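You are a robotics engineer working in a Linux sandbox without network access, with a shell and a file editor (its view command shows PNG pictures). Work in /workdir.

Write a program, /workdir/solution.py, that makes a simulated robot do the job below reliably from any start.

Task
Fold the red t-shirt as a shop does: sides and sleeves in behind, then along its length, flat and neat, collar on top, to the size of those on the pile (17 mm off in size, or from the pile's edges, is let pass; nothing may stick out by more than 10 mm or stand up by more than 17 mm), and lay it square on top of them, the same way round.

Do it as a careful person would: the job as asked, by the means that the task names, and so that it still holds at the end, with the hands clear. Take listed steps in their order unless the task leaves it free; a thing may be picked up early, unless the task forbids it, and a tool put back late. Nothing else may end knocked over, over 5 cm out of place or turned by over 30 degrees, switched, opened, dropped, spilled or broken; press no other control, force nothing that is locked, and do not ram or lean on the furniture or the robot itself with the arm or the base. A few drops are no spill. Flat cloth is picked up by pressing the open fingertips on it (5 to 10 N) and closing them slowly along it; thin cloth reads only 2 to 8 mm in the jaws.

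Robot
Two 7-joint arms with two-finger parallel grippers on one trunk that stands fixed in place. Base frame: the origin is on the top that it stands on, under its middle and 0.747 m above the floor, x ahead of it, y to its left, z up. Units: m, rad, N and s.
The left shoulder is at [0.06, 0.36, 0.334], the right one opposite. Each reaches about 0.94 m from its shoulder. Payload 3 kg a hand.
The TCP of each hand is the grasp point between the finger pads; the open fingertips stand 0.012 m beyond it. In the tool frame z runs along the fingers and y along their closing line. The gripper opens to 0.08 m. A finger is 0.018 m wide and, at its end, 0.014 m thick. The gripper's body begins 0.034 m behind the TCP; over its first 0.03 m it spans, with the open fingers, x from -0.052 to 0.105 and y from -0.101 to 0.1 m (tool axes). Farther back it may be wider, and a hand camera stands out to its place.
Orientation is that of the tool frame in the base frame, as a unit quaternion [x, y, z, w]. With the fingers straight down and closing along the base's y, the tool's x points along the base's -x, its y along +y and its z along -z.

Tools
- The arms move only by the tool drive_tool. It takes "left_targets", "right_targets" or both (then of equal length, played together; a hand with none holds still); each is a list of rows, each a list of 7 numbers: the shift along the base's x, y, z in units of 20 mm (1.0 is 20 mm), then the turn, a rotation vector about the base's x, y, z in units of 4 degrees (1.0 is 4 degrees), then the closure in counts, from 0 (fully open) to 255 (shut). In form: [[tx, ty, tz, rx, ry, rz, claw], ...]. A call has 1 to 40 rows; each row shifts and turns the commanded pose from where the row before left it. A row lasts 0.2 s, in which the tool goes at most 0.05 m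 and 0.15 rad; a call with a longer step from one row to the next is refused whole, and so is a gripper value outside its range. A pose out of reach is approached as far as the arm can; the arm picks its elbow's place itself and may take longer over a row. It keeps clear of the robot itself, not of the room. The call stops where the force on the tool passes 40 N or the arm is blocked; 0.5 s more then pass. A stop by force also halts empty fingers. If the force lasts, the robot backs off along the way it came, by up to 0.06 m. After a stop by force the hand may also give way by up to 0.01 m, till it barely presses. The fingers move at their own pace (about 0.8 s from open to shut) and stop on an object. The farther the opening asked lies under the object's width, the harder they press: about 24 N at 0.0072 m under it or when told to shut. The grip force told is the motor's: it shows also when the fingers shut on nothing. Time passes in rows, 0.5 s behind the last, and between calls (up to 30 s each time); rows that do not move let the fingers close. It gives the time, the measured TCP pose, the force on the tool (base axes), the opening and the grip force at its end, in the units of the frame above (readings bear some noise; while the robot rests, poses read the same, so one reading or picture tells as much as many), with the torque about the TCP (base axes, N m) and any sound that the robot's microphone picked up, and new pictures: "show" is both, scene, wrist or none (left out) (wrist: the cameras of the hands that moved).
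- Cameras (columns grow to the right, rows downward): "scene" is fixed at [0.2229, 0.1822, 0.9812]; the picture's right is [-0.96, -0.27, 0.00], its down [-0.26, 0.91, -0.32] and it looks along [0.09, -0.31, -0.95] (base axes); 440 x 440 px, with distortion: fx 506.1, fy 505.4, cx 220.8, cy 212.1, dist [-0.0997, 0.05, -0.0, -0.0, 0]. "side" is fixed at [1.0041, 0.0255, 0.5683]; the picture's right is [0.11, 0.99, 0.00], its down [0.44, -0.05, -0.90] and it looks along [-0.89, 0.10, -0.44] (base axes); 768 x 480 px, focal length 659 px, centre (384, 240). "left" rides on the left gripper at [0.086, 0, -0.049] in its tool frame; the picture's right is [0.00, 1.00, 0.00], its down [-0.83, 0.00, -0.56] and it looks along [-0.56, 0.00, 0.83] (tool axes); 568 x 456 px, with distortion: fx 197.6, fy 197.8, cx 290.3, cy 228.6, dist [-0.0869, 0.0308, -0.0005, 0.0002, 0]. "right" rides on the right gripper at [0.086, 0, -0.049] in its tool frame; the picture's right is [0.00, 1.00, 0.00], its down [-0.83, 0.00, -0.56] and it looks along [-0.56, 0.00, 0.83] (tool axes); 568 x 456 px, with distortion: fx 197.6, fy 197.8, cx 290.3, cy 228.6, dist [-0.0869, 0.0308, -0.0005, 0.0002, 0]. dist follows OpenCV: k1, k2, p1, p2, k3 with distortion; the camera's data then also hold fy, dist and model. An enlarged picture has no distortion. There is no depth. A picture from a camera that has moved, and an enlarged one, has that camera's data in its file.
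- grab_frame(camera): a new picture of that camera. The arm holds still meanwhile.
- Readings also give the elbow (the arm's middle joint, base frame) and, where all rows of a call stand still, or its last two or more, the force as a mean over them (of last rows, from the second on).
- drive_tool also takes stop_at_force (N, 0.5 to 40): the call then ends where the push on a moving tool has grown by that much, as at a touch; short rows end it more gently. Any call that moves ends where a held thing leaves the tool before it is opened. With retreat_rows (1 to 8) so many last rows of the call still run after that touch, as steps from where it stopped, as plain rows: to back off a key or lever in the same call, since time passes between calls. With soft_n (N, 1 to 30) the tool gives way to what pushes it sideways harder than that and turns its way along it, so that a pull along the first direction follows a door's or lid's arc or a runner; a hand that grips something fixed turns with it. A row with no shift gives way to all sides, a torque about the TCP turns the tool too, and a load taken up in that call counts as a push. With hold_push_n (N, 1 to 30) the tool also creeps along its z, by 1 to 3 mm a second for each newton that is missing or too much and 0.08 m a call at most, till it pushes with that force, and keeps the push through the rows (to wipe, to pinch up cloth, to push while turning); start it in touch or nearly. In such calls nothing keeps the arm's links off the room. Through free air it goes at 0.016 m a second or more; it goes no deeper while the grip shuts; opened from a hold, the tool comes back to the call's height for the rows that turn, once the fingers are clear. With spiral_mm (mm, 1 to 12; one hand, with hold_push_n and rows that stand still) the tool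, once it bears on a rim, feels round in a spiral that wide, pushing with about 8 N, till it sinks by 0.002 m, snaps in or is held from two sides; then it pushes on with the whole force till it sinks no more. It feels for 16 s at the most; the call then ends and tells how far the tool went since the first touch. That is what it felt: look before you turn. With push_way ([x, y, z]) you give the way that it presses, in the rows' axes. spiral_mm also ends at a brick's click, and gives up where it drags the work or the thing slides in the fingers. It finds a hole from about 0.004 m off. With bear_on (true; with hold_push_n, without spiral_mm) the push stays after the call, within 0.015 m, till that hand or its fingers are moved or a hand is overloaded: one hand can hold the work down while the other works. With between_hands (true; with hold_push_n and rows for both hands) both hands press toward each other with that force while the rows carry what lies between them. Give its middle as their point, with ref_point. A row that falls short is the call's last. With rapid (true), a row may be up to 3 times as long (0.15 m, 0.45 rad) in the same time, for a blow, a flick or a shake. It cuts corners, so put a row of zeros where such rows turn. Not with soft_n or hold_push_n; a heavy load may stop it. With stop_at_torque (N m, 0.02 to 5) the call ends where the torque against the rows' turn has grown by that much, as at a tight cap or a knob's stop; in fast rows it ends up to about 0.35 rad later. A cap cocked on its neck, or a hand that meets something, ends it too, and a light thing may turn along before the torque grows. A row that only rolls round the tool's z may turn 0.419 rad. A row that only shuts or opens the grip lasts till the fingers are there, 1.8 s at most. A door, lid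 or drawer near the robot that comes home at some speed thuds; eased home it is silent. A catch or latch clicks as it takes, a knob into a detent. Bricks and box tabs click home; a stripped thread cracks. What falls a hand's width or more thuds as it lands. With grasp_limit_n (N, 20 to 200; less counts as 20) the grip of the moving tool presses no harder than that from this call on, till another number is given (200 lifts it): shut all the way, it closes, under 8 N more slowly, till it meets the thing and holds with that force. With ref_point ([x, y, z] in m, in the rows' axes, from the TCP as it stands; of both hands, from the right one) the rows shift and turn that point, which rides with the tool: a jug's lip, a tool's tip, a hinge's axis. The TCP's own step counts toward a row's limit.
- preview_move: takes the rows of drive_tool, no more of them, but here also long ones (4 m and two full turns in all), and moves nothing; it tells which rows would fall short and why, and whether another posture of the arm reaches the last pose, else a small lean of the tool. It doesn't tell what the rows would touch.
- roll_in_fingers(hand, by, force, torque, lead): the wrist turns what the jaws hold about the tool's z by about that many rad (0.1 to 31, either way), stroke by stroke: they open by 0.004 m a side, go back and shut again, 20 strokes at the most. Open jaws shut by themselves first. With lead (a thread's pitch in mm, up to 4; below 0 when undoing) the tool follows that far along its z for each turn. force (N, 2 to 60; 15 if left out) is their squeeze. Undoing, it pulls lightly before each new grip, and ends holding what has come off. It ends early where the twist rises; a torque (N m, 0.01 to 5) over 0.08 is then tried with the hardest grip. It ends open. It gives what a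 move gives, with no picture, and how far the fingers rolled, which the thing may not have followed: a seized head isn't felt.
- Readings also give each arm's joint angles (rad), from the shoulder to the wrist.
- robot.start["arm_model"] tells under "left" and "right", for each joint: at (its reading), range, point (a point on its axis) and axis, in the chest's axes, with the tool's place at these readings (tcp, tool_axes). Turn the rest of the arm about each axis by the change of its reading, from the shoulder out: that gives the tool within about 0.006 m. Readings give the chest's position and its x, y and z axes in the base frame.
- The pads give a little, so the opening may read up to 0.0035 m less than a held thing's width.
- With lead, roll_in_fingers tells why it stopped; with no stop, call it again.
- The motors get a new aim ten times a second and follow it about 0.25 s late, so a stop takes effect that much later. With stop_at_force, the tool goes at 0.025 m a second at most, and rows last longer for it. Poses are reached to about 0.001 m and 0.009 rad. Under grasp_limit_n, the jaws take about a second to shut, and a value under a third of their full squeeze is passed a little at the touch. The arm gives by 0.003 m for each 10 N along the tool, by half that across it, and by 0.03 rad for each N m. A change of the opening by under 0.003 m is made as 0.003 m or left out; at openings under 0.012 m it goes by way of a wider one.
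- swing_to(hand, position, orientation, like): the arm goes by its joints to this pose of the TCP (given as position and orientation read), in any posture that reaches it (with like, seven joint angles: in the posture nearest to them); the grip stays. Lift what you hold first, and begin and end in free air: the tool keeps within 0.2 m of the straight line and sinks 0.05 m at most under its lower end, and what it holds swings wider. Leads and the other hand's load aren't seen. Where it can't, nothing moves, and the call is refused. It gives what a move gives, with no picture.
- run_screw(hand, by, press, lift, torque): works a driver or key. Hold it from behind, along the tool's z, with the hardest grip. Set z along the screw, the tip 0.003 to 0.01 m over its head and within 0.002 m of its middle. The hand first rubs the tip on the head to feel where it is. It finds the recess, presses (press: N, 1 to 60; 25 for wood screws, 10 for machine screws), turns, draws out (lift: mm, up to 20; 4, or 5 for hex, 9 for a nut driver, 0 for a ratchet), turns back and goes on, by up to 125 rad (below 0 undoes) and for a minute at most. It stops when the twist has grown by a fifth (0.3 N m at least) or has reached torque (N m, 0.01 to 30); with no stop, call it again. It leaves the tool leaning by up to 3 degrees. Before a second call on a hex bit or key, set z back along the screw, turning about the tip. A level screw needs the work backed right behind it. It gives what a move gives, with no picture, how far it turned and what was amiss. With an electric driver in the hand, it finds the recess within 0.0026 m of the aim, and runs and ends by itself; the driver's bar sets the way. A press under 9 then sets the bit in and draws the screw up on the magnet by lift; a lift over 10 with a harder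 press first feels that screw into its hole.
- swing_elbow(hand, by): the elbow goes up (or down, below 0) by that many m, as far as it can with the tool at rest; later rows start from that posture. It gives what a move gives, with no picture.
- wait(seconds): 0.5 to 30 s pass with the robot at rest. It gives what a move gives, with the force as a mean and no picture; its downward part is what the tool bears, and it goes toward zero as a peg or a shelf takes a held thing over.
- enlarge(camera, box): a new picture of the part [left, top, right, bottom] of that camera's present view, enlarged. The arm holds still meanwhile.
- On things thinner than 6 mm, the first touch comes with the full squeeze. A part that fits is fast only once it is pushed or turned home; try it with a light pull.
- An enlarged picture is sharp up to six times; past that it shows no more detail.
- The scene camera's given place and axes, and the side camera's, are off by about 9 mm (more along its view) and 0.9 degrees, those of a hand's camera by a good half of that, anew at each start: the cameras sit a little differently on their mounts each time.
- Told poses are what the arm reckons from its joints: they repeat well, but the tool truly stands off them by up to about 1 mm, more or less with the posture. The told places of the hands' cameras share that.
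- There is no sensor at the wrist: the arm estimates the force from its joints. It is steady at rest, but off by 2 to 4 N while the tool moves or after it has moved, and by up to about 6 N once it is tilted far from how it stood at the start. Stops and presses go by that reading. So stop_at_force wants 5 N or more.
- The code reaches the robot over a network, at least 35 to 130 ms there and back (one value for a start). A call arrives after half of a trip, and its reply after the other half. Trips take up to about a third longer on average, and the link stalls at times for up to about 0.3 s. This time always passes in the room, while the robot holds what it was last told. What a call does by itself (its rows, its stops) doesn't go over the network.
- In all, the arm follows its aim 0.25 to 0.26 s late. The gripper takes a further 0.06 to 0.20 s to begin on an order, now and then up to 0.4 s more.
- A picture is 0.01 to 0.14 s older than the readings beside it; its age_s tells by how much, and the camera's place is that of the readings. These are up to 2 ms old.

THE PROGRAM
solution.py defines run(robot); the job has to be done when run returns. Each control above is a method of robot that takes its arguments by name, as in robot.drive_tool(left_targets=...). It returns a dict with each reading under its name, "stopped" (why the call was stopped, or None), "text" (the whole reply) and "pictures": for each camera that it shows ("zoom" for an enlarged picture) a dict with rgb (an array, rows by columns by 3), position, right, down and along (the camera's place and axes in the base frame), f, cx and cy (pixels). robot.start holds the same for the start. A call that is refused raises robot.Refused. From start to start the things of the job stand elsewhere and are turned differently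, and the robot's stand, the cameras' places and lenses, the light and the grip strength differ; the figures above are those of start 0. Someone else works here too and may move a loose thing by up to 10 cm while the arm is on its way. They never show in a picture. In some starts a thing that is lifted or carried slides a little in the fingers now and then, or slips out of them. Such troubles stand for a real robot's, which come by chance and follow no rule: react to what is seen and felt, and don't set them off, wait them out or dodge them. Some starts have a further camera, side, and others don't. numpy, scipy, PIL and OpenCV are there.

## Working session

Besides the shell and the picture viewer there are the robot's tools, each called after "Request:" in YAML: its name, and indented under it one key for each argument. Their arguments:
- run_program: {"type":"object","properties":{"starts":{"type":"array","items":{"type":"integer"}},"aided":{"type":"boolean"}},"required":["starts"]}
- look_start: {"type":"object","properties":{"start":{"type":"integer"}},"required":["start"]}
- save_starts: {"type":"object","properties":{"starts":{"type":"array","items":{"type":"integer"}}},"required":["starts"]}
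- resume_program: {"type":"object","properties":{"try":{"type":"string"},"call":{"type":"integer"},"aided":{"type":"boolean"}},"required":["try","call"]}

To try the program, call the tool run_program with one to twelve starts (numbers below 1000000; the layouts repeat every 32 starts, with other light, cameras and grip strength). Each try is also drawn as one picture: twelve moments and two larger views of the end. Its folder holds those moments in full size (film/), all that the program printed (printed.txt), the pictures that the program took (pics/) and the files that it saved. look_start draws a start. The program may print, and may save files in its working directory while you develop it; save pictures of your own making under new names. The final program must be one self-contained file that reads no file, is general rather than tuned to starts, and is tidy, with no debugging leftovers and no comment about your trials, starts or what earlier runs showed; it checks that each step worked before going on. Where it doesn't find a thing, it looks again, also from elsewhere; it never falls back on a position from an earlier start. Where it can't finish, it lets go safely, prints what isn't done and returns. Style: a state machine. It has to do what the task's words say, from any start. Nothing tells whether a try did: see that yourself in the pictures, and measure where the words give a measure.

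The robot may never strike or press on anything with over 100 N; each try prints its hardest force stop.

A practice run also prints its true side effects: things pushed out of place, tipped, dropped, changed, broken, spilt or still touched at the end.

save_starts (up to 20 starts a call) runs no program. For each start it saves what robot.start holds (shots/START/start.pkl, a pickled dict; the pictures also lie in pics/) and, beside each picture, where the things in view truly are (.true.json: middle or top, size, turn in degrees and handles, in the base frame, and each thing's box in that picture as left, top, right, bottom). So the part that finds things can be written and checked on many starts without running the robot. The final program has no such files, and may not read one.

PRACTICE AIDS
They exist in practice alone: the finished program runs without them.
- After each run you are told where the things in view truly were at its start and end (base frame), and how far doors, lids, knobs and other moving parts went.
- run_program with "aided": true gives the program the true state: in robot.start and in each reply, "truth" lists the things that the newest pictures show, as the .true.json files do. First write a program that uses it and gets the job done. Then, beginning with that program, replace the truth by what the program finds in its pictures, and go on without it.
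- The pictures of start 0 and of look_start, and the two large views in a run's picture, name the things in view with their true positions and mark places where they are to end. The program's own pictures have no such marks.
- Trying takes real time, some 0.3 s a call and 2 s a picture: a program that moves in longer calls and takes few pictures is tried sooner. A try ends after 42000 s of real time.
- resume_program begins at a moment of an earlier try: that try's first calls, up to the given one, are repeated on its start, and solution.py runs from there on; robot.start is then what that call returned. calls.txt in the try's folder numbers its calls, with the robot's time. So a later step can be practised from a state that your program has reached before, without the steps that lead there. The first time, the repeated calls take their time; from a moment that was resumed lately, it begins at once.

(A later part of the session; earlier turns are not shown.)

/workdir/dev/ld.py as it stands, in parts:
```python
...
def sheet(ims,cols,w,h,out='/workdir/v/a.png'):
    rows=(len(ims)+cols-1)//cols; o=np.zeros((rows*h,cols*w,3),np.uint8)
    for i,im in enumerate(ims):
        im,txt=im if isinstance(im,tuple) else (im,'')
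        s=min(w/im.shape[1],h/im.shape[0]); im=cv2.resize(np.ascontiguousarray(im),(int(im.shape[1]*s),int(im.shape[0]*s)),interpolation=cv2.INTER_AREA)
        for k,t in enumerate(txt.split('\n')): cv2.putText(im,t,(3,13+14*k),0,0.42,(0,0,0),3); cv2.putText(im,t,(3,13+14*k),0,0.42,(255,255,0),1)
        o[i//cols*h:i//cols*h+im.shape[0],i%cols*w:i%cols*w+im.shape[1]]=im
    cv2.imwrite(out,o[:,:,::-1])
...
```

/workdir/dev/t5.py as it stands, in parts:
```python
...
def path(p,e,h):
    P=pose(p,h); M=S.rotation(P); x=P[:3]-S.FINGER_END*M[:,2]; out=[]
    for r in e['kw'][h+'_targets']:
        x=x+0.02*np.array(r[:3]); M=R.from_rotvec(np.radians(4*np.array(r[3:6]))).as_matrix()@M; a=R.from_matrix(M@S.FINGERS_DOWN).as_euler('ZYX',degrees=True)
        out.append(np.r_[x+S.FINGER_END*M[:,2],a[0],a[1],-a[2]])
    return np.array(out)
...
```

Request:
run_program:
  starts: [460,461,462,463,464,465,466,467,468,469,470,471]

```text
start 460: the program ran to its end; ended at 2677 s after 1710 calls; force stops 0; side effects: none; picture: runs/089_start460/film.png
truly, at the start (base frame, m): red t-shirt middle [0.248, -0.149, 0.014], its own corners (two of the hem, then the upper outer ends) [[0.195, -0.164, -0.005], [0.253, -0.144, -0.007], [0.271, -0.215, -0.007], [0.223, -0.028, -0.007]], the middle of its top edge [0.299, -0.121, -0.006], 22% lying open; folded blue t-shirt middle [0.381, -0.523, 0.044], turned -107.0 degrees; folded yellow t-shirt middle [0.387, -0.525, 0.023], turned -106.0 degrees; folded green t-shirt middle [0.382, -0.518, 0.002], turned -108.0 degrees
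truly, at the end (base frame, m): red t-shirt middle [0.374, -0.519, 0.067], its own corners (two of the hem, then the upper outer ends) [[0.464, -0.522, 0.06], [0.432, -0.565, 0.069], [0.403, -0.515, 0.063], [0.406, -0.571, 0.069]], the middle of its top edge [0.478, -0.526, 0.056], 25% lying open
edges beyond those of the pile: [[-1, -9], [-5, 1]] mm, sticking out: 10 mm, standing up: 22 mm
edges beyond those of the pile: [[2, -7], [-5, 1]] mm, sticking out: 10 mm, standing up: 14 mm
edges beyond those of the pile: [[6, -3], [-4, 2]] mm, sticking out: 9 mm, standing up: 13 mm
edges beyond those of the pile: [[7, -3], [-4, 3]] mm, sticking out: 12 mm, standing up: 12 mm
check_pile: the t-shirt does not lie flat and square on the pile
slide: the t-shirt is no longer where it was seen
edges beyond those of the pile: [[-23, 13], [0, 1]] mm, sticking out: 3 mm, standing up: 21 mm
edges beyond those of the pile: [[-12, 13], [-1, 2]] mm, sticking out: 4 mm, standing up: 13 mm
edges beyond those of the pile: [[-12, 14], [-1, 1]] mm, sticking out: 3 mm, standing up: 12 mm
edges beyond those of the pile: [[-12, 16], [-1, 1]] mm, sticking out: 3 mm, standing up: 12 mm
edges beyond those of the pile: [[-12, 16], [-1, 2]] mm, sticking out: 3 mm, standing up: 7 mm
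check_pile: the t-shirt does not lie flat and square on the pile
spread: a pinch took no cloth
spread: a pinch took no cloth
slide: the t-shirt is no longer where it was seen
slide: the t-shirt is no longer where it was seen
edges beyond those of the pile: [[-15, 2], [1, 9]] mm, sticking out: 2 mm, standing up: 23 mm
edges beyond those of the pile: [[-8, 2], [-2, 9]] mm, sticking out: 3 mm, standing up: 15 mm
edges beyond those of the pile: [[-7, 2], [-2, 10]] mm, sticking out: 2 mm, standing up: 17 mm
edges beyond those of the pile: [[-6, 3], [-2, 10]] mm, sticking out: 2 mm, standing up: 14 mm
edges beyond those of the pile: [[0, -3], [4, 3]] mm, sticking out: 3 mm, standing up: 14 mm
edges beyond those of the pile: [[0, 0], [3, 4]] mm, sticking out: 3 mm, standing up: 14 mm
edges beyond those of the pile: [[0, 0], [4, 4]] mm, sticking out: 4 mm, standing up: 14 mm
Done: the red t-shirt lies folded on the pile.

start 461: the program ran to its end; ended at 545 s after 361 calls; force stops 0; side effects: red tee is still touched; picture: runs/089_start461/film.png
truly, at the start (base frame, m): red t-shirt middle [0.248, 0.168, 0.013], its own corners (two of the hem, then the upper outer ends) [[0.304, 0.17, -0.006], [0.242, 0.165, -0.008], [0.242, 0.238, -0.008], [0.244, 0.045, -0.008]], the middle of its top edge [0.192, 0.154, -0.007], 22% lying open; folded blue t-shirt middle [0.273, 0.456, 0.043], turned 66.0 degrees; folded yellow t-shirt middle [0.266, 0.459, 0.022], turned 67.0 degrees; folded green t-shirt middle [0.27, 0.45, 0.001], turned 65.0 degrees
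truly, at the end (base frame, m): red t-shirt middle [0.281, 0.451, 0.066], its own corners (two of the hem, then the upper outer ends) [[0.21, 0.46, 0.06], [0.24, 0.491, 0.061], [0.243, 0.472, 0.06], [0.257, 0.526, 0.068]], the middle of its top edge [0.164, 0.476, 0.056], 28% lying open; folded blue t-shirt middle [0.273, 0.456, 0.043], turned 66.0 degrees
fold_length: a pinch took no cloth
edges beyond those of the pile: [[-15, 1], [4, 8]] mm, sticking out: 5 mm, standing up: 20 mm
edges beyond those of the pile: [[-8, 1], [5, 7]] mm, sticking out: 5 mm, standing up: 12 mm
edges beyond those of the pile: [[-6, 4], [5, 7]] mm, sticking out: 5 mm, standing up: 12 mm
edges beyond those of the pile: [[-5, 4], [5, 7]] mm, sticking out: 5 mm, standing up: 8 mm
Done: the red t-shirt lies folded on the pile.

start 462: the program ran to its end; ended at 636 s after 439 calls; force stops 1, the hardest at 46 N; side effects: none; picture: runs/089_start462/film.png
truly, at the start (base frame, m): red t-shirt middle [0.213, 0.057, 0.015], its own corners (two of the hem, then the upper outer ends) [[0.266, 0.075, -0.004], [0.209, 0.052, -0.005], [0.188, 0.123, -0.006], [0.244, -0.062, -0.005]], the middle of its top edge [0.164, 0.028, -0.005], 22% lying open; folded blue t-shirt middle [0.323, 0.487, 0.045], turned 39.0 degrees; folded yellow t-shirt middle [0.319, 0.496, 0.024], turned 40.0 degrees; folded green t-shirt middle [0.318, 0.486, 0.003], turned 37.0 degrees
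truly, at the end (base frame, m): red t-shirt middle [0.333, 0.473, 0.067], its own corners (two of the hem, then the upper outer ends) [[0.274, 0.522, 0.066], [0.296, 0.536, 0.062], [0.254, 0.462, 0.069], [0.339, 0.547, 0.065]], the middle of its top edge [0.269, 0.569, 0.057], 26% lying open
edges beyond those of the pile: [[-4, -3], [0, -6]] mm, sticking out: 5 mm, standing up: 22 mm
edges beyond those of the pile: [[4, -2], [0, -8]] mm, sticking out: 3 mm, standing up: 12 mm
edges beyond those of the pile: [[5, 0], [0, -7]] mm, sticking out: 3 mm, standing up: 12 mm
edges beyond those of the pile: [[5, -1], [0, -6]] mm, sticking out: 4 mm, standing up: 10 mm
edges beyond those of the pile: [[5, 3], [-2, -3]] mm, sticking out: 3 mm, standing up: 11 mm
Done: the red t-shirt lies folded on the pile.

start 463: the program ran to its end; ended at 649 s after 428 calls; force stops 2, the hardest at 47 N; side effects: none; picture: runs/089_start463/film.png
truly, at the start (base frame, m): red t-shirt middle [0.171, 0.152, 0.015], its own corners (two of the hem, then the upper outer ends) [[0.225, 0.164, -0.004], [0.166, 0.147, -0.006], [0.152, 0.22, -0.006], [0.19, 0.031, -0.006]], the middle of its top edge [0.119, 0.128, -0.005], 22% lying open; folded blue t-shirt middle [0.189, 0.534, 0.045], turned 63.0 degrees; folded yellow t-shirt middle [0.183, 0.545, 0.024], turned 64.0 degrees; folded green t-shirt middle [0.186, 0.536, 0.003], turned 61.0 degrees
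truly, at the end (base frame, m): red t-shirt middle [0.198, 0.526, 0.067], its own corners (two of the hem, then the upper outer ends) [[0.136, 0.548, 0.062], [0.154, 0.59, 0.062], [0.167, 0.526, 0.077], [0.173, 0.6, 0.067]], the middle of its top edge [0.095, 0.576, 0.057], 26% lying open
edges beyond those of the pile: [[-14, 0], [-1, 1]] mm, sticking out: 6 mm, standing up: 27 mm
edges beyond those of the pile: [[-6, 0], [-1, 1]] mm, sticking out: 5 mm, standing up: 15 mm
edges beyond those of the pile: [[-5, 3], [0, 0]] mm, sticking out: 4 mm, standing up: 12 mm
edges beyond those of the pile: [[-3, 3], [0, 0]] mm, sticking out: 3 mm, standing up: 12 mm
edges beyond those of the pile: [[3, -1], [-1, 0]] mm, sticking out: 5 mm, standing up: 12 mm
edges beyond those of the pile: [[3, -2], [1, 2]] mm, sticking out: 5 mm, standing up: 13 mm
edges beyond those of the pile: [[4, -2], [1, 1]] mm, sticking out: 4 mm, standing up: 13 mm
Done: the red t-shirt lies folded on the pile.

start 464: the program ran to its end; ended at 486 s after 343 calls; force stops 0; side effects: none; picture: runs/089_start464/film.png
truly, at the start (base frame, m): red t-shirt middle [0.221, 0.026, 0.013], its own corners (two of the hem, then the upper outer ends) [[0.27, 0.052, -0.006], [0.217, 0.02, -0.007], [0.184, 0.085, -0.008], [0.272, -0.086, -0.007]], the middle of its top edge [0.177, -0.012, -0.007], 22% lying open; folded blue t-shirt middle [0.311, 0.449, 0.043], turned 95.0 degrees; folded yellow t-shirt middle [0.298, 0.445, 0.022], turned 96.0 degrees; folded green t-shirt middle [0.304, 0.44, 0.001], turned 93.0 degrees
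truly, at the end (base frame, m): red t-shirt middle [0.321, 0.457, 0.066], its own corners (two of the hem, then the upper outer ends) [[0.239, 0.432, 0.064], [0.249, 0.46, 0.061], [0.283, 0.501, 0.062], [0.283, 0.521, 0.068]], the middle of its top edge [0.211, 0.433, 0.059], 25% lying open; folded blue t-shirt middle [0.311, 0.449, 0.043], turned 95.0 degrees; folded yellow t-shirt middle [0.298, 0.445, 0.022], turned 96.0 degrees
edges beyond those of the pile: [[-13, -4], [4, -8]] mm, sticking out: 5 mm, standing up: 20 mm
edges beyond those of the pile: [[-5, -3], [2, -10]] mm, sticking out: 4 mm, standing up: 15 mm
edges beyond those of the pile: [[-4, 0], [2, -10]] mm, sticking out: 5 mm, standing up: 14 mm
edges beyond those of the pile: [[-4, 0], [3, -11]] mm, sticking out: 5 mm, standing up: 11 mm
Done: the red t-shirt lies folded on the pile.

start 465: the program ran to its end; ended at 794 s after 526 calls; force stops 0; side effects: none; picture: runs/089_start465/film.png
truly, at the start (base frame, m): red t-shirt middle [0.199, 0.056, 0.019], its own corners (two of the hem, then the upper outer ends) [[0.252, 0.039, 0.0], [0.192, 0.055, -0.002], [0.217, 0.124, -0.002], [0.152, -0.058, -0.002]], the middle of its top edge [0.141, 0.062, -0.001], 22% lying open; folded blue t-shirt middle [0.408, 0.484, 0.049], turned 30.0 degrees; folded yellow t-shirt middle [0.404, 0.489, 0.028], turned 32.0 degrees; folded green t-shirt middle [0.403, 0.481, 0.007], turned 29.0 degrees
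truly, at the end (base frame, m): red t-shirt middle [0.404, 0.467, 0.072], its own corners (two of the hem, then the upper outer ends) [[0.37, 0.53, 0.067], [0.396, 0.548, 0.067], [0.346, 0.479, 0.078], [0.357, 0.43, 0.068]], the middle of its top edge [0.343, 0.565, 0.06], 26% lying open
edges beyond those of the pile: [[-11, -2], [-6, -1]] mm, sticking out: 3 mm, standing up: 25 mm
edges beyond those of the pile: [[-2, 3], [-9, -1]] mm, sticking out: 2 mm, standing up: 18 mm
edges beyond those of the pile: [[-2, 5], [-9, -1]] mm, sticking out: 3 mm, standing up: 14 mm
edges beyond those of the pile: [[-1, 5], [-8, -2]] mm, sticking out: 3 mm, standing up: 17 mm
edges beyond those of the pile: [[0, 5], [-7, -2]] mm, sticking out: 2 mm, standing up: 13 mm
edges beyond those of the pile: [[2, -1], [-1, -6]] mm, sticking out: 6 mm, standing up: 18 mm
edges beyond those of the pile: [[3, -2], [-1, -6]] mm, sticking out: 4 mm, standing up: 14 mm
edges beyond those of the pile: [[3, -1], [-1, -5]] mm, sticking out: 4 mm, standing up: 12 mm
Done: the red t-shirt lies folded on the pile.

start 466: the program ran to its end; ended at 603 s after 386 calls; force stops 0; side effects: none; picture: runs/089_start466/film.png
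truly, at the start (base frame, m): red t-shirt middle [0.136, 0.124, 0.015], its own corners (two of the hem, then the upper outer ends) [[0.095, 0.086, -0.004], [0.138, 0.131, -0.005], [0.186, 0.075, -0.006], [0.058, 0.22, -0.006]], the middle of its top edge [0.169, 0.172, -0.005], 22% lying open
truly, at the end (base frame, m): red t-shirt middle [0.222, -0.139, 0.068], its own corners (two of the hem, then the upper outer ends) [[0.253, -0.062, 0.062], [0.29, -0.11, 0.063], [0.252, -0.15, 0.065], [0.3, -0.149, 0.069]], the middle of its top edge [0.299, -0.056, 0.062], 27% lying open
edges beyond those of the pile: [[2, -8], [1, -3]] mm, sticking out: 3 mm, standing up: 20 mm
edges beyond those of the pile: [[8, -8], [3, -3]] mm, sticking out: 4 mm, standing up: 11 mm
edges beyond those of the pile: [[2, -1], [0, 0]] mm, sticking out: 4 mm, standing up: 13 mm
edges beyond those of the pile: [[2, -2], [0, 0]] mm, sticking out: 2 mm, standing up: 9 mm
Done: the red t-shirt lies folded on the pile.

start 467: the program ran to its end; ended at 697 s after 453 calls; force stops 0; side effects: none; picture: runs/089_start467/film.png
truly, at the start (base frame, m): red t-shirt middle [0.194, -0.075, 0.022], its own corners (two of the hem, then the upper outer ends) [[0.143, -0.098, 0.003], [0.198, -0.069, 0.002], [0.226, -0.137, 0.001], [0.15, 0.041, 0.002]], the middle of its top edge [0.239, -0.039, 0.002], 22% lying open; folded blue t-shirt middle [0.212, -0.515, 0.052], turned -57.0 degrees; folded yellow t-shirt middle [0.222, -0.512, 0.031], turned -56.0 degrees; folded green t-shirt middle [0.214, -0.509, 0.01], turned -58.0 degrees
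truly, at the end (base frame, m): red t-shirt middle [0.207, -0.517, 0.074], its own corners (two of the hem, then the upper outer ends) [[0.262, -0.46, 0.068], [0.301, -0.494, 0.072], [0.204, -0.488, 0.075], [0.282, -0.485, 0.067]], the middle of its top edge [0.308, -0.478, 0.064], 27% lying open
edges beyond those of the pile: [[-14, -7], [5, 9]] mm, sticking out: 7 mm, standing up: 23 mm
edges beyond those of the pile: [[-5, -7], [3, 9]] mm, sticking out: 7 mm, standing up: 14 mm
edges beyond those of the pile: [[-5, -4], [3, 8]] mm, sticking out: 6 mm, standing up: 11 mm
edges beyond those of the pile: [[-1, -4], [5, 4]] mm, sticking out: 9 mm, standing up: 15 mm
edges beyond those of the pile: [[1, -4], [6, 4]] mm, sticking out: 7 mm, standing up: 13 mm
edges beyond those of the pile: [[1, -4], [6, 4]] mm, sticking out: 7 mm, standing up: 13 mm
Done: the red t-shirt lies folded on the pile.

start 468: the program ran to its end; ended at 680 s after 465 calls; force stops 0; side effects: none; picture: runs/089_start468/film.png
truly, at the start (base frame, m): red t-shirt middle [0.202, -0.128, 0.021], its own corners (two of the hem, then the upper outer ends) [[0.169, -0.172, 0.003], [0.203, -0.12, 0.001], [0.261, -0.166, 0.001], [0.108, -0.048, 0.001]], the middle of its top edge [0.225, -0.075, 0.001], 22% lying open; folded blue t-shirt middle [0.301, -0.461, 0.052], turned -108.0 degrees; folded yellow t-shirt middle [0.308, -0.464, 0.03], turned -107.0 degrees; folded green t-shirt middle [0.303, -0.455, 0.01], turned -109.0 degrees
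truly, at the end (base frame, m): red t-shirt middle [0.308, -0.453, 0.074], its own corners (two of the hem, then the upper outer ends) [[0.396, -0.457, 0.072], [0.375, -0.475, 0.074], [0.306, -0.48, 0.071], [0.346, -0.514, 0.078]], the middle of its top edge [0.402, -0.502, 0.063], 26% lying open
edges beyond those of the pile: [[-17, 9], [6, -8]] mm, sticking out: 5 mm, standing up: 19 mm
edges beyond those of the pile: [[-9, 10], [6, -9]] mm, sticking out: 8 mm, standing up: 14 mm
edges beyond those of the pile: [[-9, 10], [7, -8]] mm, sticking out: 8 mm, standing up: 13 mm
edges beyond those of the pile: [[-8, 9], [6, -6]] mm, sticking out: 7 mm, standing up: 13 mm
edges beyond those of the pile: [[0, -4], [6, -10]] mm, sticking out: 8 mm, standing up: 14 mm
edges beyond those of the pile: [[0, -3], [5, -10]] mm, sticking out: 6 mm, standing up: 13 mm
edges beyond those of the pile: [[0, 0], [4, -10]] mm, sticking out: 6 mm, standing up: 12 mm
Done: the red t-shirt lies folded on the pile.

start 469: the program ran to its end; ended at 565 s after 401 calls; force stops 0; side effects: none; picture: runs/089_start469/film.png
truly, at the start (base frame, m): red t-shirt middle [0.221, -0.126, 0.019], its own corners (two of the hem, then the upper outer ends) [[0.178, -0.161, 0.0], [0.223, -0.119, -0.001], [0.268, -0.178, -0.002], [0.15, -0.025, -0.001]], the middle of its top edge [0.257, -0.08, -0.001], 22% lying open; folded blue t-shirt middle [0.183, -0.594, 0.049], turned -84.0 degrees; folded yellow t-shirt middle [0.194, -0.596, 0.028], turned -82.0 degrees; folded green t-shirt middle [0.188, -0.593, 0.007], turned -85.0 degrees
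truly, at the end (base frame, m): red t-shirt middle [0.187, -0.593, 0.071], its own corners (two of the hem, then the upper outer ends) [[0.274, -0.556, 0.07], [0.258, -0.575, 0.068], [0.208, -0.618, 0.071], [0.235, -0.654, 0.073]], the middle of its top edge [0.288, -0.56, 0.061], 25% lying open
edges beyond those of the pile: [[-18, 3], [-3, -3]] mm, sticking out: 4 mm, standing up: 24 mm
edges beyond those of the pile: [[-6, 4], [-4, -2]] mm, sticking out: 3 mm, standing up: 12 mm
edges beyond those of the pile: [[-6, 6], [-5, -2]] mm, sticking out: 3 mm, standing up: 10 mm
edges beyond those of the pile: [[3, -1], [-2, -2]] mm, sticking out: 5 mm, standing up: 12 mm
edges beyond those of the pile: [[3, 0], [-2, 0]] mm, sticking out: 7 mm, standing up: 10 mm
Done: the red t-shirt lies folded on the pile.

start 470: the program ran to its end; ended at 1564 s after 1128 calls; force stops 0; side effects: none; picture: runs/089_start470/film.png
truly, at the start (base frame, m): red t-shirt middle [0.226, 0.037, 0.014], its own corners (two of the hem, then the upper outer ends) [[0.281, 0.049, -0.005], [0.221, 0.032, -0.006], [0.207, 0.105, -0.006], [0.245, -0.084, -0.006]], the middle of its top edge [0.174, 0.013, -0.006], 22% lying open; folded blue t-shirt middle [0.293, 0.499, 0.044], turned 67.0 degrees
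truly, at the end (base frame, m): red t-shirt middle [0.305, 0.498, 0.07], its own corners (two of the hem, then the upper outer ends) [[0.249, 0.522, 0.07], [0.251, 0.593, 0.063], [0.258, 0.515, 0.07], [0.303, 0.536, 0.066]], the middle of its top edge [0.208, 0.528, 0.064], 24% lying open; folded blue t-shirt middle [0.293, 0.499, 0.044], turned 67.0 degrees; folded yellow t-shirt middle [0.286, 0.506, 0.023], turned 68.0 degrees; folded green t-shirt middle [0.289, 0.497, 0.003], turned 65.0 degrees
edges beyond those of the pile: [[-13, 2], [4, -10]] mm, sticking out: 5 mm, standing up: 23 mm
edges beyond those of the pile: [[-1, 3], [4, -14]] mm, sticking out: 6 mm, standing up: 12 mm
edges beyond those of the pile: [[1, 6], [4, -14]] mm, sticking out: 6 mm, standing up: 10 mm
check_pile: the t-shirt does not lie flat and square on the pile
edges beyond those of the pile: [[-12, -9], [23, 15]] mm, sticking out: 7 mm, standing up: 25 mm
check_pile: the t-shirt does not lie flat and square on the pile
gather: the t-shirt is no longer where it was seen
gather: a pinch took no cloth
gather: the t-shirt is no longer where it was seen
gather: a pinch took no cloth
gather: the t-shirt is no longer where it was seen
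gather: a pinch took no cloth
gather: the t-shirt is no longer where it was seen
gather: a pinch took no cloth
gather: the t-shirt is no longer where it was seen
gather: a pinch took no cloth
gather: the t-shirt is no longer where it was seen
gather: a pinch took no cloth
gather: the t-shirt is no longer where it was seen
gather: a pinch took no cloth
gather: the t-shirt is no longer where it was seen
gather: a pinch took no cloth
gather: the t-shirt is no longer where it was seen
gather: a pinch took no cloth
gather: the t-shirt is no longer where it was seen
gather: a pinch took no cloth
gather: the t-shirt is no longer where it was seen
gather: a pinch took no cloth
gather: the t-shirt is no longer where it was seen
gather: a pinch took no cloth
gather: the t-shirt is no longer where it was seen
gather: a pinch took no cloth
gather: the t-shirt is no longer where it was seen
gather: a pinch took no cloth
Not done: the t-shirt is not folded.

start 471: the program ran to its end; ended at 1268 s after 872 calls; force stops 0; side effects: none; picture: runs/089_start471/film.png
truly, at the start (base frame, m): red t-shirt middle [0.286, 0.034, 0.022], its own corners (two of the hem, then the upper outer ends) [[0.335, 0.061, 0.003], [0.282, 0.028, 0.002], [0.249, 0.094, 0.001], [0.337, -0.078, 0.001]], the middle of its top edge [0.242, -0.004, 0.002], 22% lying open; folded blue t-shirt middle [0.35, 0.544, 0.052], turned 91.0 degrees; folded yellow t-shirt middle [0.338, 0.542, 0.031], turned 92.0 degrees; folded green t-shirt middle [0.344, 0.539, 0.01], turned 89.0 degrees
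truly, at the end (base frame, m): red t-shirt middle [0.362, 0.547, 0.075], its own corners (two of the hem, then the upper outer ends) [[0.294, 0.532, 0.071], [0.297, 0.548, 0.071], [0.326, 0.54, 0.073], [0.315, 0.604, 0.078]], the middle of its top edge [0.264, 0.532, 0.064], 26% lying open
edges beyond those of the pile: [[-12, -4], [-2, -2]] mm, sticking out: 10 mm, standing up: 22 mm
edges beyond those of the pile: [[-3, -3], [-1, -2]] mm, sticking out: 13 mm, standing up: 15 mm
edges beyond those of the pile: [[-3, -3], [0, -1]] mm, sticking out: 13 mm, standing up: 11 mm
check_pile: the t-shirt does not lie flat and square on the pile
edges beyond those of the pile: [[-14, -7], [0, -8]] mm, sticking out: 2 mm, standing up: 24 mm
edges beyond those of the pile: [[-7, -2], [-1, -8]] mm, sticking out: 2 mm, standing up: 17 mm
edges beyond those of the pile: [[-3, 0], [-1, -5]] mm, sticking out: 3 mm, standing up: 13 mm
edges beyond those of the pile: [[-2, 0], [-1, -5]] mm, sticking out: 3 mm, standing up: 13 mm
edges beyond those of the pile: [[1, -3], [-4, -3]] mm, sticking out: 3 mm, standing up: 14 mm
edges beyond those of the pile: [[2, -3], [-4, -2]] mm, sticking out: 3 mm, standing up: 13 mm
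edges beyond those of the pile: [[2, -3], [-4, -2]] mm, sticking out: 3 mm, standing up: 11 mm
Done: the red t-shirt lies folded on the pile.
```

```bash
cd /workdir/dev; cat ends.py; python3 t49.py 089; tail -8 ../runs/089_start461/calls.txt | cut -c1-400; sed -n '/def gather/,/def draw_out/p' m50_job.py
```

```text
"""last close picture of the pile of each try: ends.py RUN"""
from ld import *
ims=[]
for d in sorted(x for a in sys.argv[1:] for x in glob.glob(f'../runs/{a}*')):
    f=max(glob.glob(d+'/pics/*_zoom.png'),key=lambda f:int(os.path.basename(f).split('_')[0])); im=cv2.imread(f)[:,:,::-1]; h,w=im.shape[:2]
    ims.append((im[h//10:-h//10,w//10:-w//10],d[-3:]))
sheet(ims,4,380,360)
354 539.5 s enlarge
355 540.8 s drive_tool
356 540.9 s grab_frame
357 541.0 s enlarge
358 541.9 s drive_tool
359 542.0 s grab_frame
360 542.1 s enlarge
361 544.9 s drive_tool
    def gather(self):
        """Brings the shirt to the free part of the table as a heap."""
        bench, floor = self.bench, self.bench.table.height
        level, lift = floor, 0.06 if bench.pile.beside(self.outline.points).min() > 0 else 0.35
        if bench.pile.beside(self.outline.points).max() < 0.09:
            self.outline, level = *bench.look_at_pile(is_red), bench.pile.top
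        outline = self.outline
        inner = outline.points[outline.depth(outline.points) > 0.5 * outline.depths[outline.mask].max()][::10]
        places = {h: inner[np.argmin(bench.awkward(h, inner, level) - 30 * outline.depth(inner)
                                     + excess(0.04 - bench.table.inset(inner)))] for h in HANDS}
        hand = min(HANDS, key=lambda h: bench.awkward(h, places[h], level) - SIDE[h] * places[h][1])
        place, goal = places[hand], bench.open_place(hand)
        bench.stand_aside(OTHER[hand])
        self.handle(self.body.plan(bench.pinching(
            {hand: bench.easy_grip(hand, place, 0.05)},
            {hand: [Way(at(place, level + lift)), Way(at(goal, level + lift), give=FREE), Way(at(goal, floor + 0.04))]},
            level)), 0.03)
        return self.inspect

    def draw_out(self):
```

View /workdir/runs/089_start461/film.png

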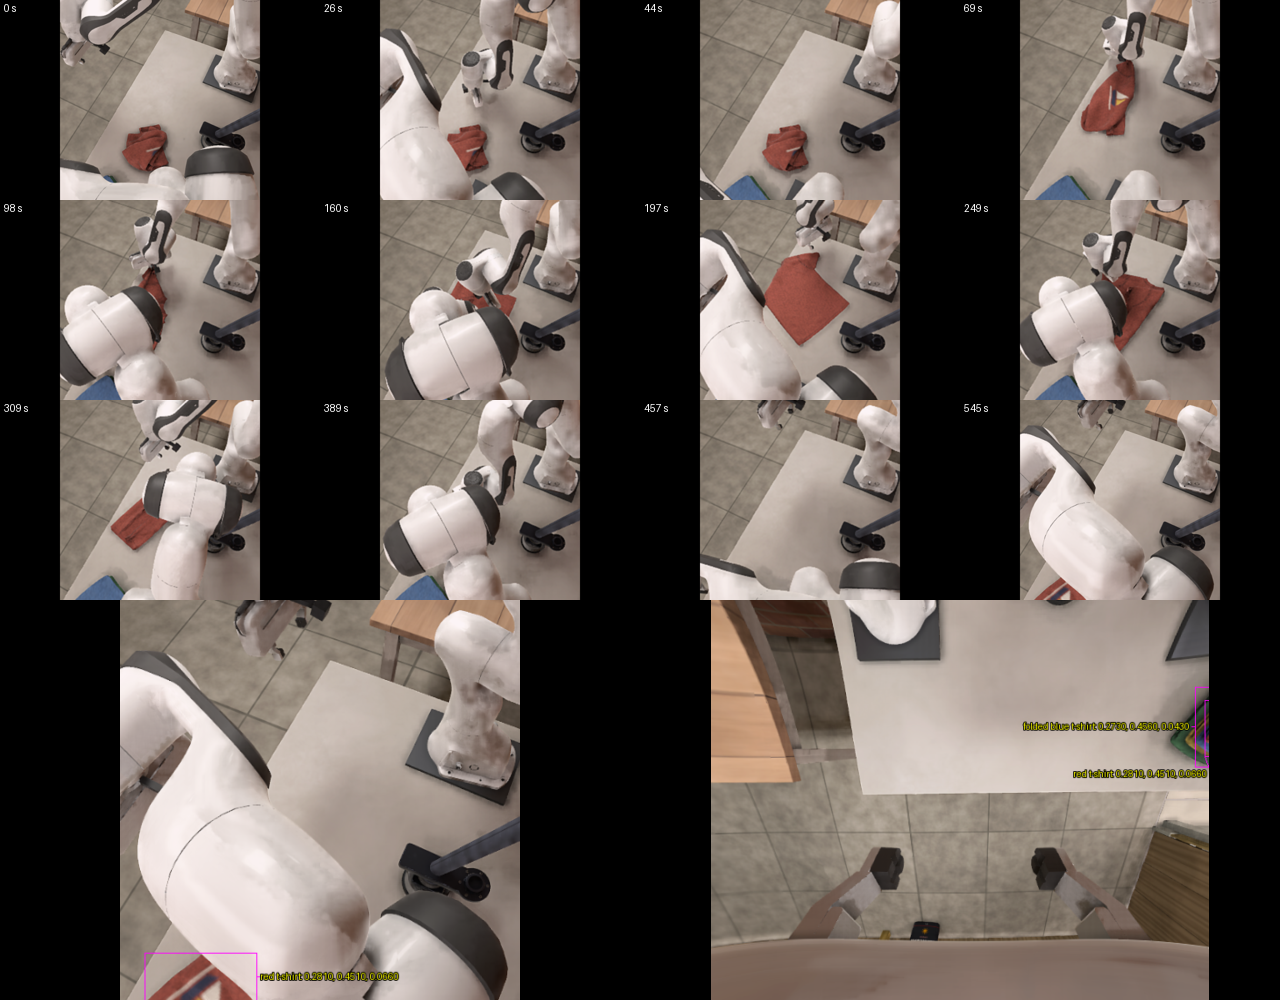

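View /workdir/runs/089_start470/film.png

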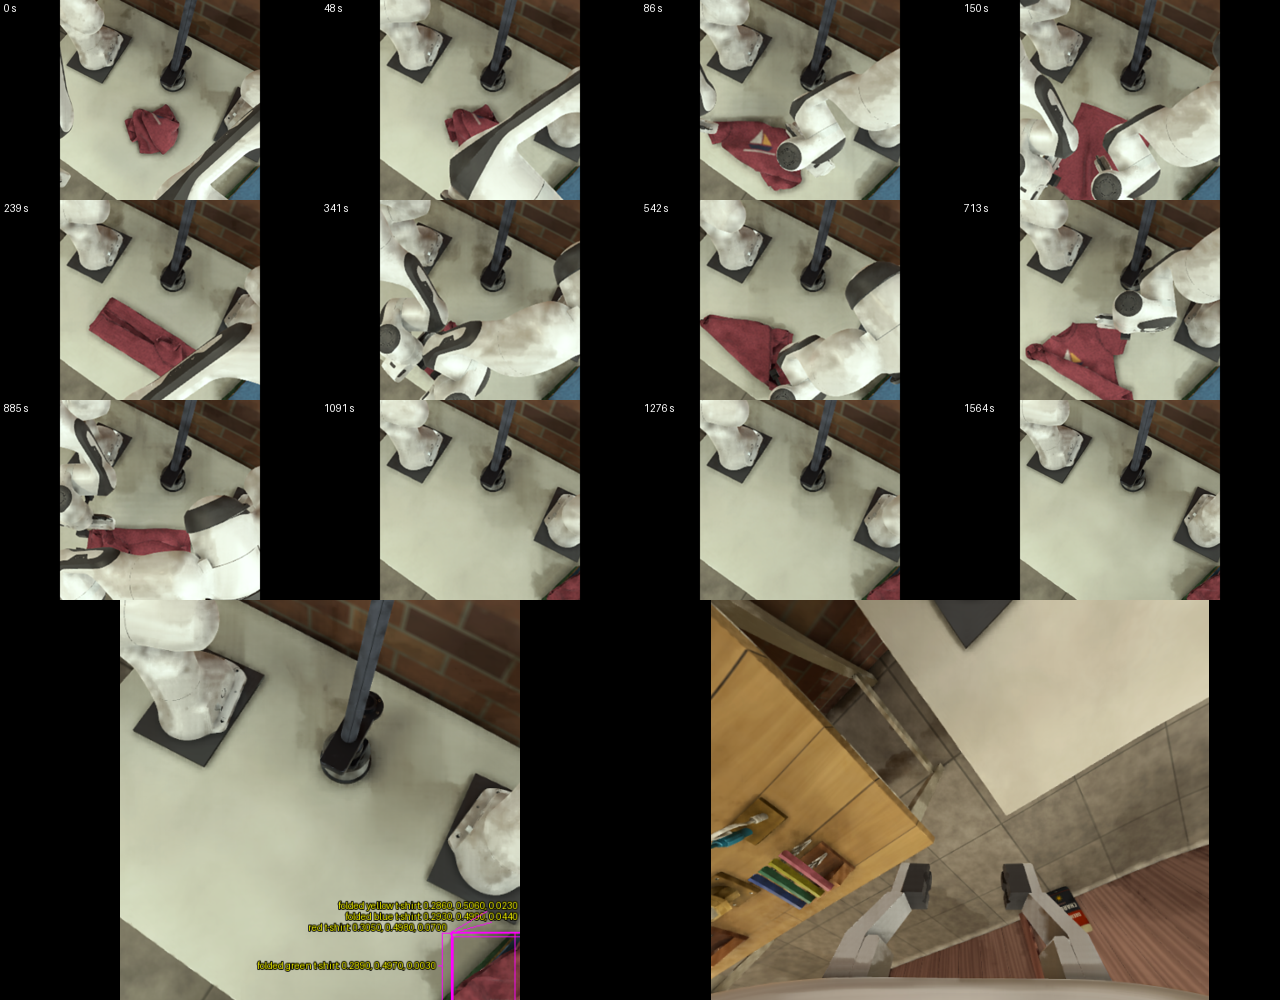

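```bash
cd /workdir/dev; cp ../v/a.png ../v/ends089.png; sed -n '735,800p' ../runs/089_start470/calls.txt | tr '\n' ';' | cut -c1-1500; echo; ls ../runs/089_start470/pics | grep png | sort -n | tail -120 | tr '\n' ' '; cat > /tmp/w/x.py <<'E'
from ld import *
ims=[(cv2.imread(f'../runs/089_start461/pics/{n}.png')[:,:,::-1],n) for n in ('353_left','356_left','359_left','354_zoom','357_zoom','360_zoom')]
sheet(ims,3,568,500)
E
python3 - < /tmp/w/x.py
```

```text
735 1085.6 s drive_tool;736 1086.4 s drive_tool;737 1087.2 s drive_tool;738 1088.0 s drive_tool;739 1088.8 s drive_tool;740 1091.4 s drive_tool;741 1092.6 s drive_tool;742 1094.3 s drive_tool;743 1097.4 s drive_tool;744 1097.5 s grab_frame;745 1097.6 s grab_frame;746 1097.7 s enlarge;747 1097.8 s enlarge;748 1100.4 s drive_tool;749 1104.3 s drive_tool;750 1104.4 s grab_frame;751 1106.0 s drive_tool;752 1107.5 s drive_tool;753 1111.3 s drive_tool;754 1111.4 s grab_frame;755 1111.5 s grab_frame;756 1111.6 s enlarge;757 1111.7 s enlarge;758 1114.9 s drive_tool;759 1118.8 s drive_tool;760 1121.4 s drive_tool;761 1122.2 s drive_tool;762 1123.0 s drive_tool;763 1123.8 s drive_tool;764 1124.6 s drive_tool;765 1125.4 s drive_tool;766 1126.2 s drive_tool;767 1127.0 s drive_tool;768 1127.8 s drive_tool;769 1128.6 s drive_tool;770 1129.4 s drive_tool;771 1130.2 s drive_tool;772 1131.0 s drive_tool;773 1131.8 s drive_tool;774 1132.6 s drive_tool;775 1135.4 s drive_tool;776 1136.6 s drive_tool;777 1138.2 s drive_tool;778 1142.0 s drive_tool;779 1142.0 s grab_frame;780 1142.2 s grab_frame;781 1142.3 s enlarge;782 1142.4 s enlarge;783 1145.6 s drive_tool;784 1149.5 s drive_tool;785 1149.5 s grab_frame;786 1151.1 s drive_tool;787 1152.5 s drive_tool;788 1156.3 s drive_tool;789 1156.4 s grab_frame;790 1156.5 s grab_frame;791 1156.6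 s enlarge;792 1156.7 s enlarge;793 1159.9 s drive_tool;794 1162.8 s swing_to;795 1165.3 s drive_tool;796 1166.1 s drive_tool;797 1166.9 s drive_tool;798 1167.7 s d

706_right.png 707_zoom.png 708_zoom.png 730_left.png 731_right.png 732_zoom.png 733_zoom.png 736_left.png 740_left.png 741_right.png 742_zoom.png 743_zoom.png 766_left.png 767_right.png 768_zoom.png 769_zoom.png 772_left.png 776_left.png 777_right.png 778_zoom.png 779_zoom.png 802_left.png 803_right.png 804_zoom.png 805_zoom.png 808_left.png 812_left.png 813_right.png 814_zoom.png 815_zoom.png 837_left.png 838_right.png 839_zoom.png 840_zoom.png 844_left.png 848_left.png 849_right.png 850_zoom.png 851_zoom.png 873_left.png 874_right.png 875_zoom.png 876_zoom.png 879_left.png 883_left.png 884_right.png 885_zoom.png 886_zoom.png 909_left.png 910_right.png 911_zoom.png 912_zoom.png 915_left.png 919_left.png 920_right.png 921_zoom.png 922_zoom.png 944_left.png 945_right.png 946_zoom.png 947_zoom.png 951_left.png 955_left.png 956_right.png 957_zoom.png 958_zoom.png 980_left.png 981_right.png 982_zoom.png 983_zoom.png 986_left.png 990_left.png 991_right.png 992_zoom.png 993_zoom.png 1016_left.png 1017_right.png 1018_zoom.png 1019_zoom.png 1022_left.png 1026_left.png 1027_right.png 1028_zoom.png 1029_zoom.png 1051_left.png 1052_right.png 1053_zoom.png 1054_zoom.png 1057_left.png 1061_left.png 1062_right.png 1063_zoom.png 1064_zoom.png 1087_left.png 1088_right.png 1089_zoom.png 1090_zoom.png 1093_left.png 1097_left.png 1098_right.png 1099_zoom.png 1100_zoom.png 1122_left.png 1123_right.png 1124_zoom.png 1125_zoom.png 1128_left.png 1133_left.png 1134_right.png 1135_zoom.png 1136_zoom.png 1158_left.png 1159_right.png 1160_zoom.png 1161_zoom.png 1164_left.png 1168_left.png 1169_right.png 1170_zoom.png 1171_zoom.png [ WARN:0@0.325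] global loadsave.cpp:275 findDecoder imread_('../runs/089_start461/pics/353_left.png'): can't open/read file: check file path/integrity
Traceback (most recent call last):
  File "<stdin>", line 2, in <module>
TypeError: 'NoneType' object is not subscriptable
```

View /workdir/v/a.png

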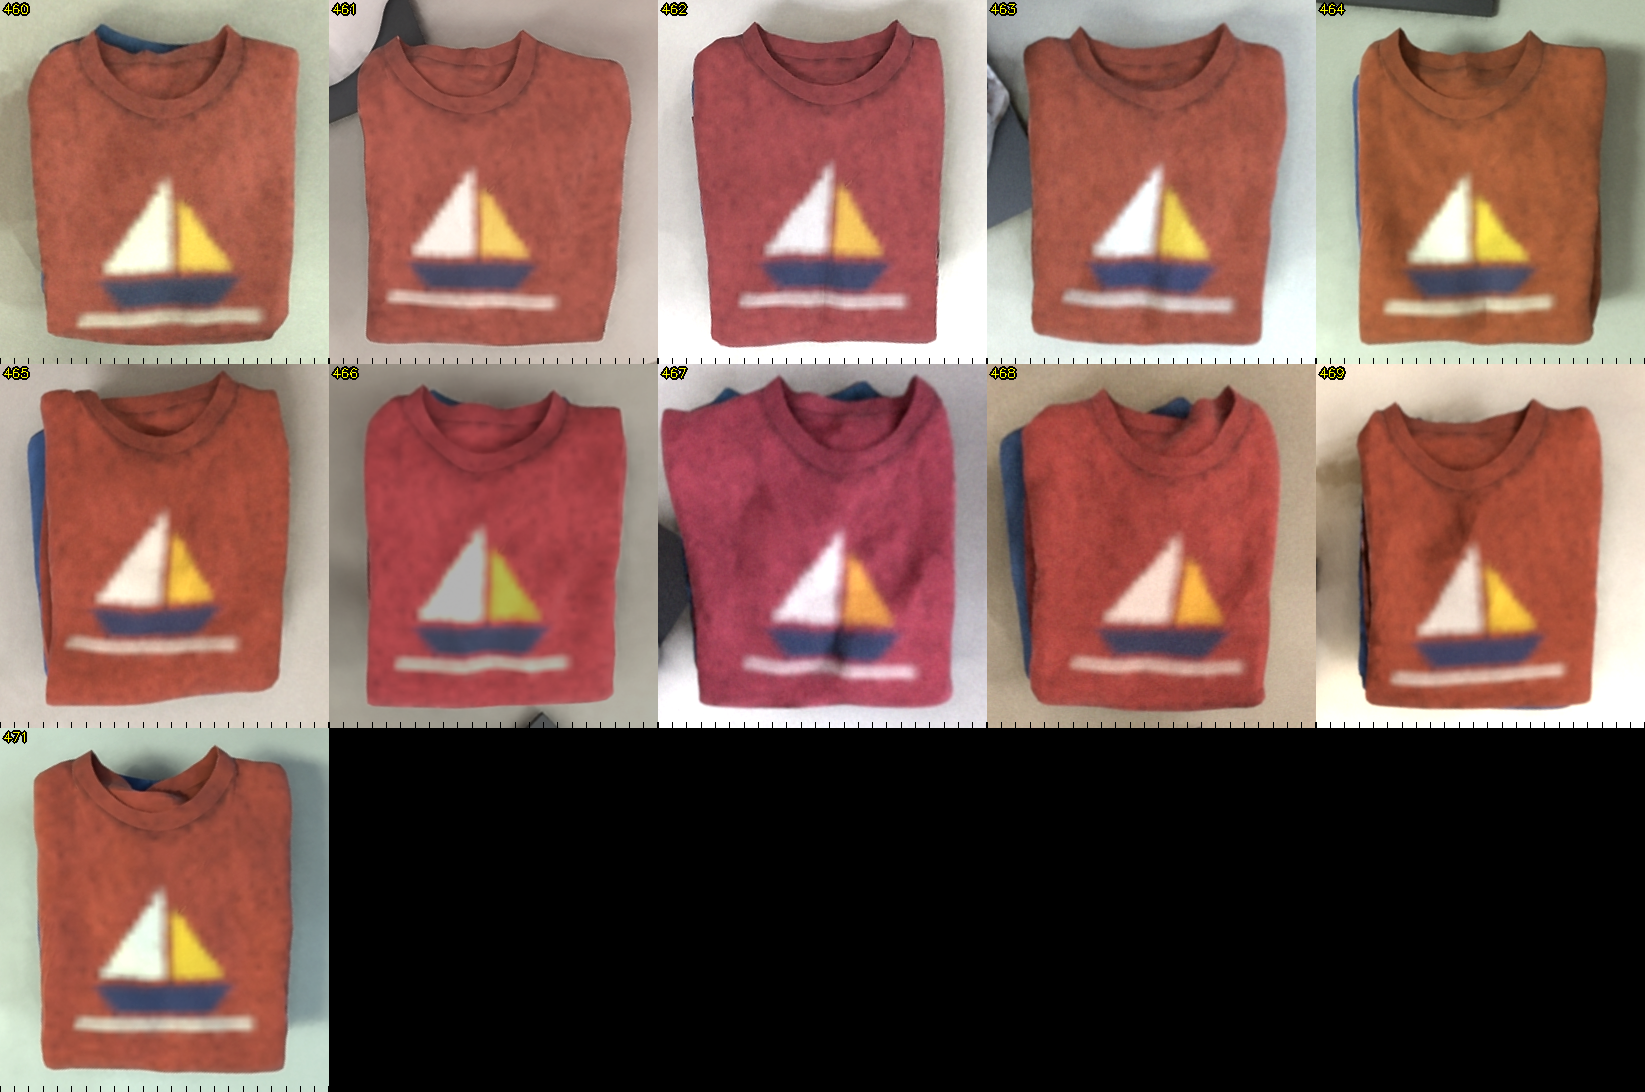

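```bash
cd /workdir/dev; cat > /tmp/w/x.py <<'E'
from ld import *
def fs(r): return sorted(glob.glob(f'../runs/{r}/pics/*.png'),key=lambda f:int(os.path.basename(f).split('_')[0]))
a=fs('089_start461')[-6:]; b=[f for f in fs('089_start470') if 690<int(os.path.basename(f).split('_')[0])<745]
print([os.path.basename(f) for f in b])
ims=[(cv2.imread(f)[:,:,::-1],os.path.basename(f)) for f in [a[0],a[1],a[3],a[5]]+[f for f in b if int(os.path.basename(f).split('_')[0]) in (699,700,701,705,706,707,708,736)]]
sheet(ims,4,420,380)
E
python3 - < /tmp/w/x.py; grep -n -E "foot" m10_motion.py | head -20
```

```text
['691_zoom.png', '694_left.png', '695_right.png', '696_zoom.png', '697_zoom.png', '700_left.png', '705_left.png', '706_right.png', '707_zoom.png', '708_zoom.png', '730_left.png', '731_right.png', '732_zoom.png', '733_zoom.png', '736_left.png', '740_left.png', '741_right.png', '742_zoom.png', '743_zoom.png']
52:        self.foot, self.sense = points[0, :2], np.sign(axes[0, 2])
110:        bearing = heading(pose[:2] - self.foot)
239:                outward = pose[:2] - self.arms[hand].foot
```

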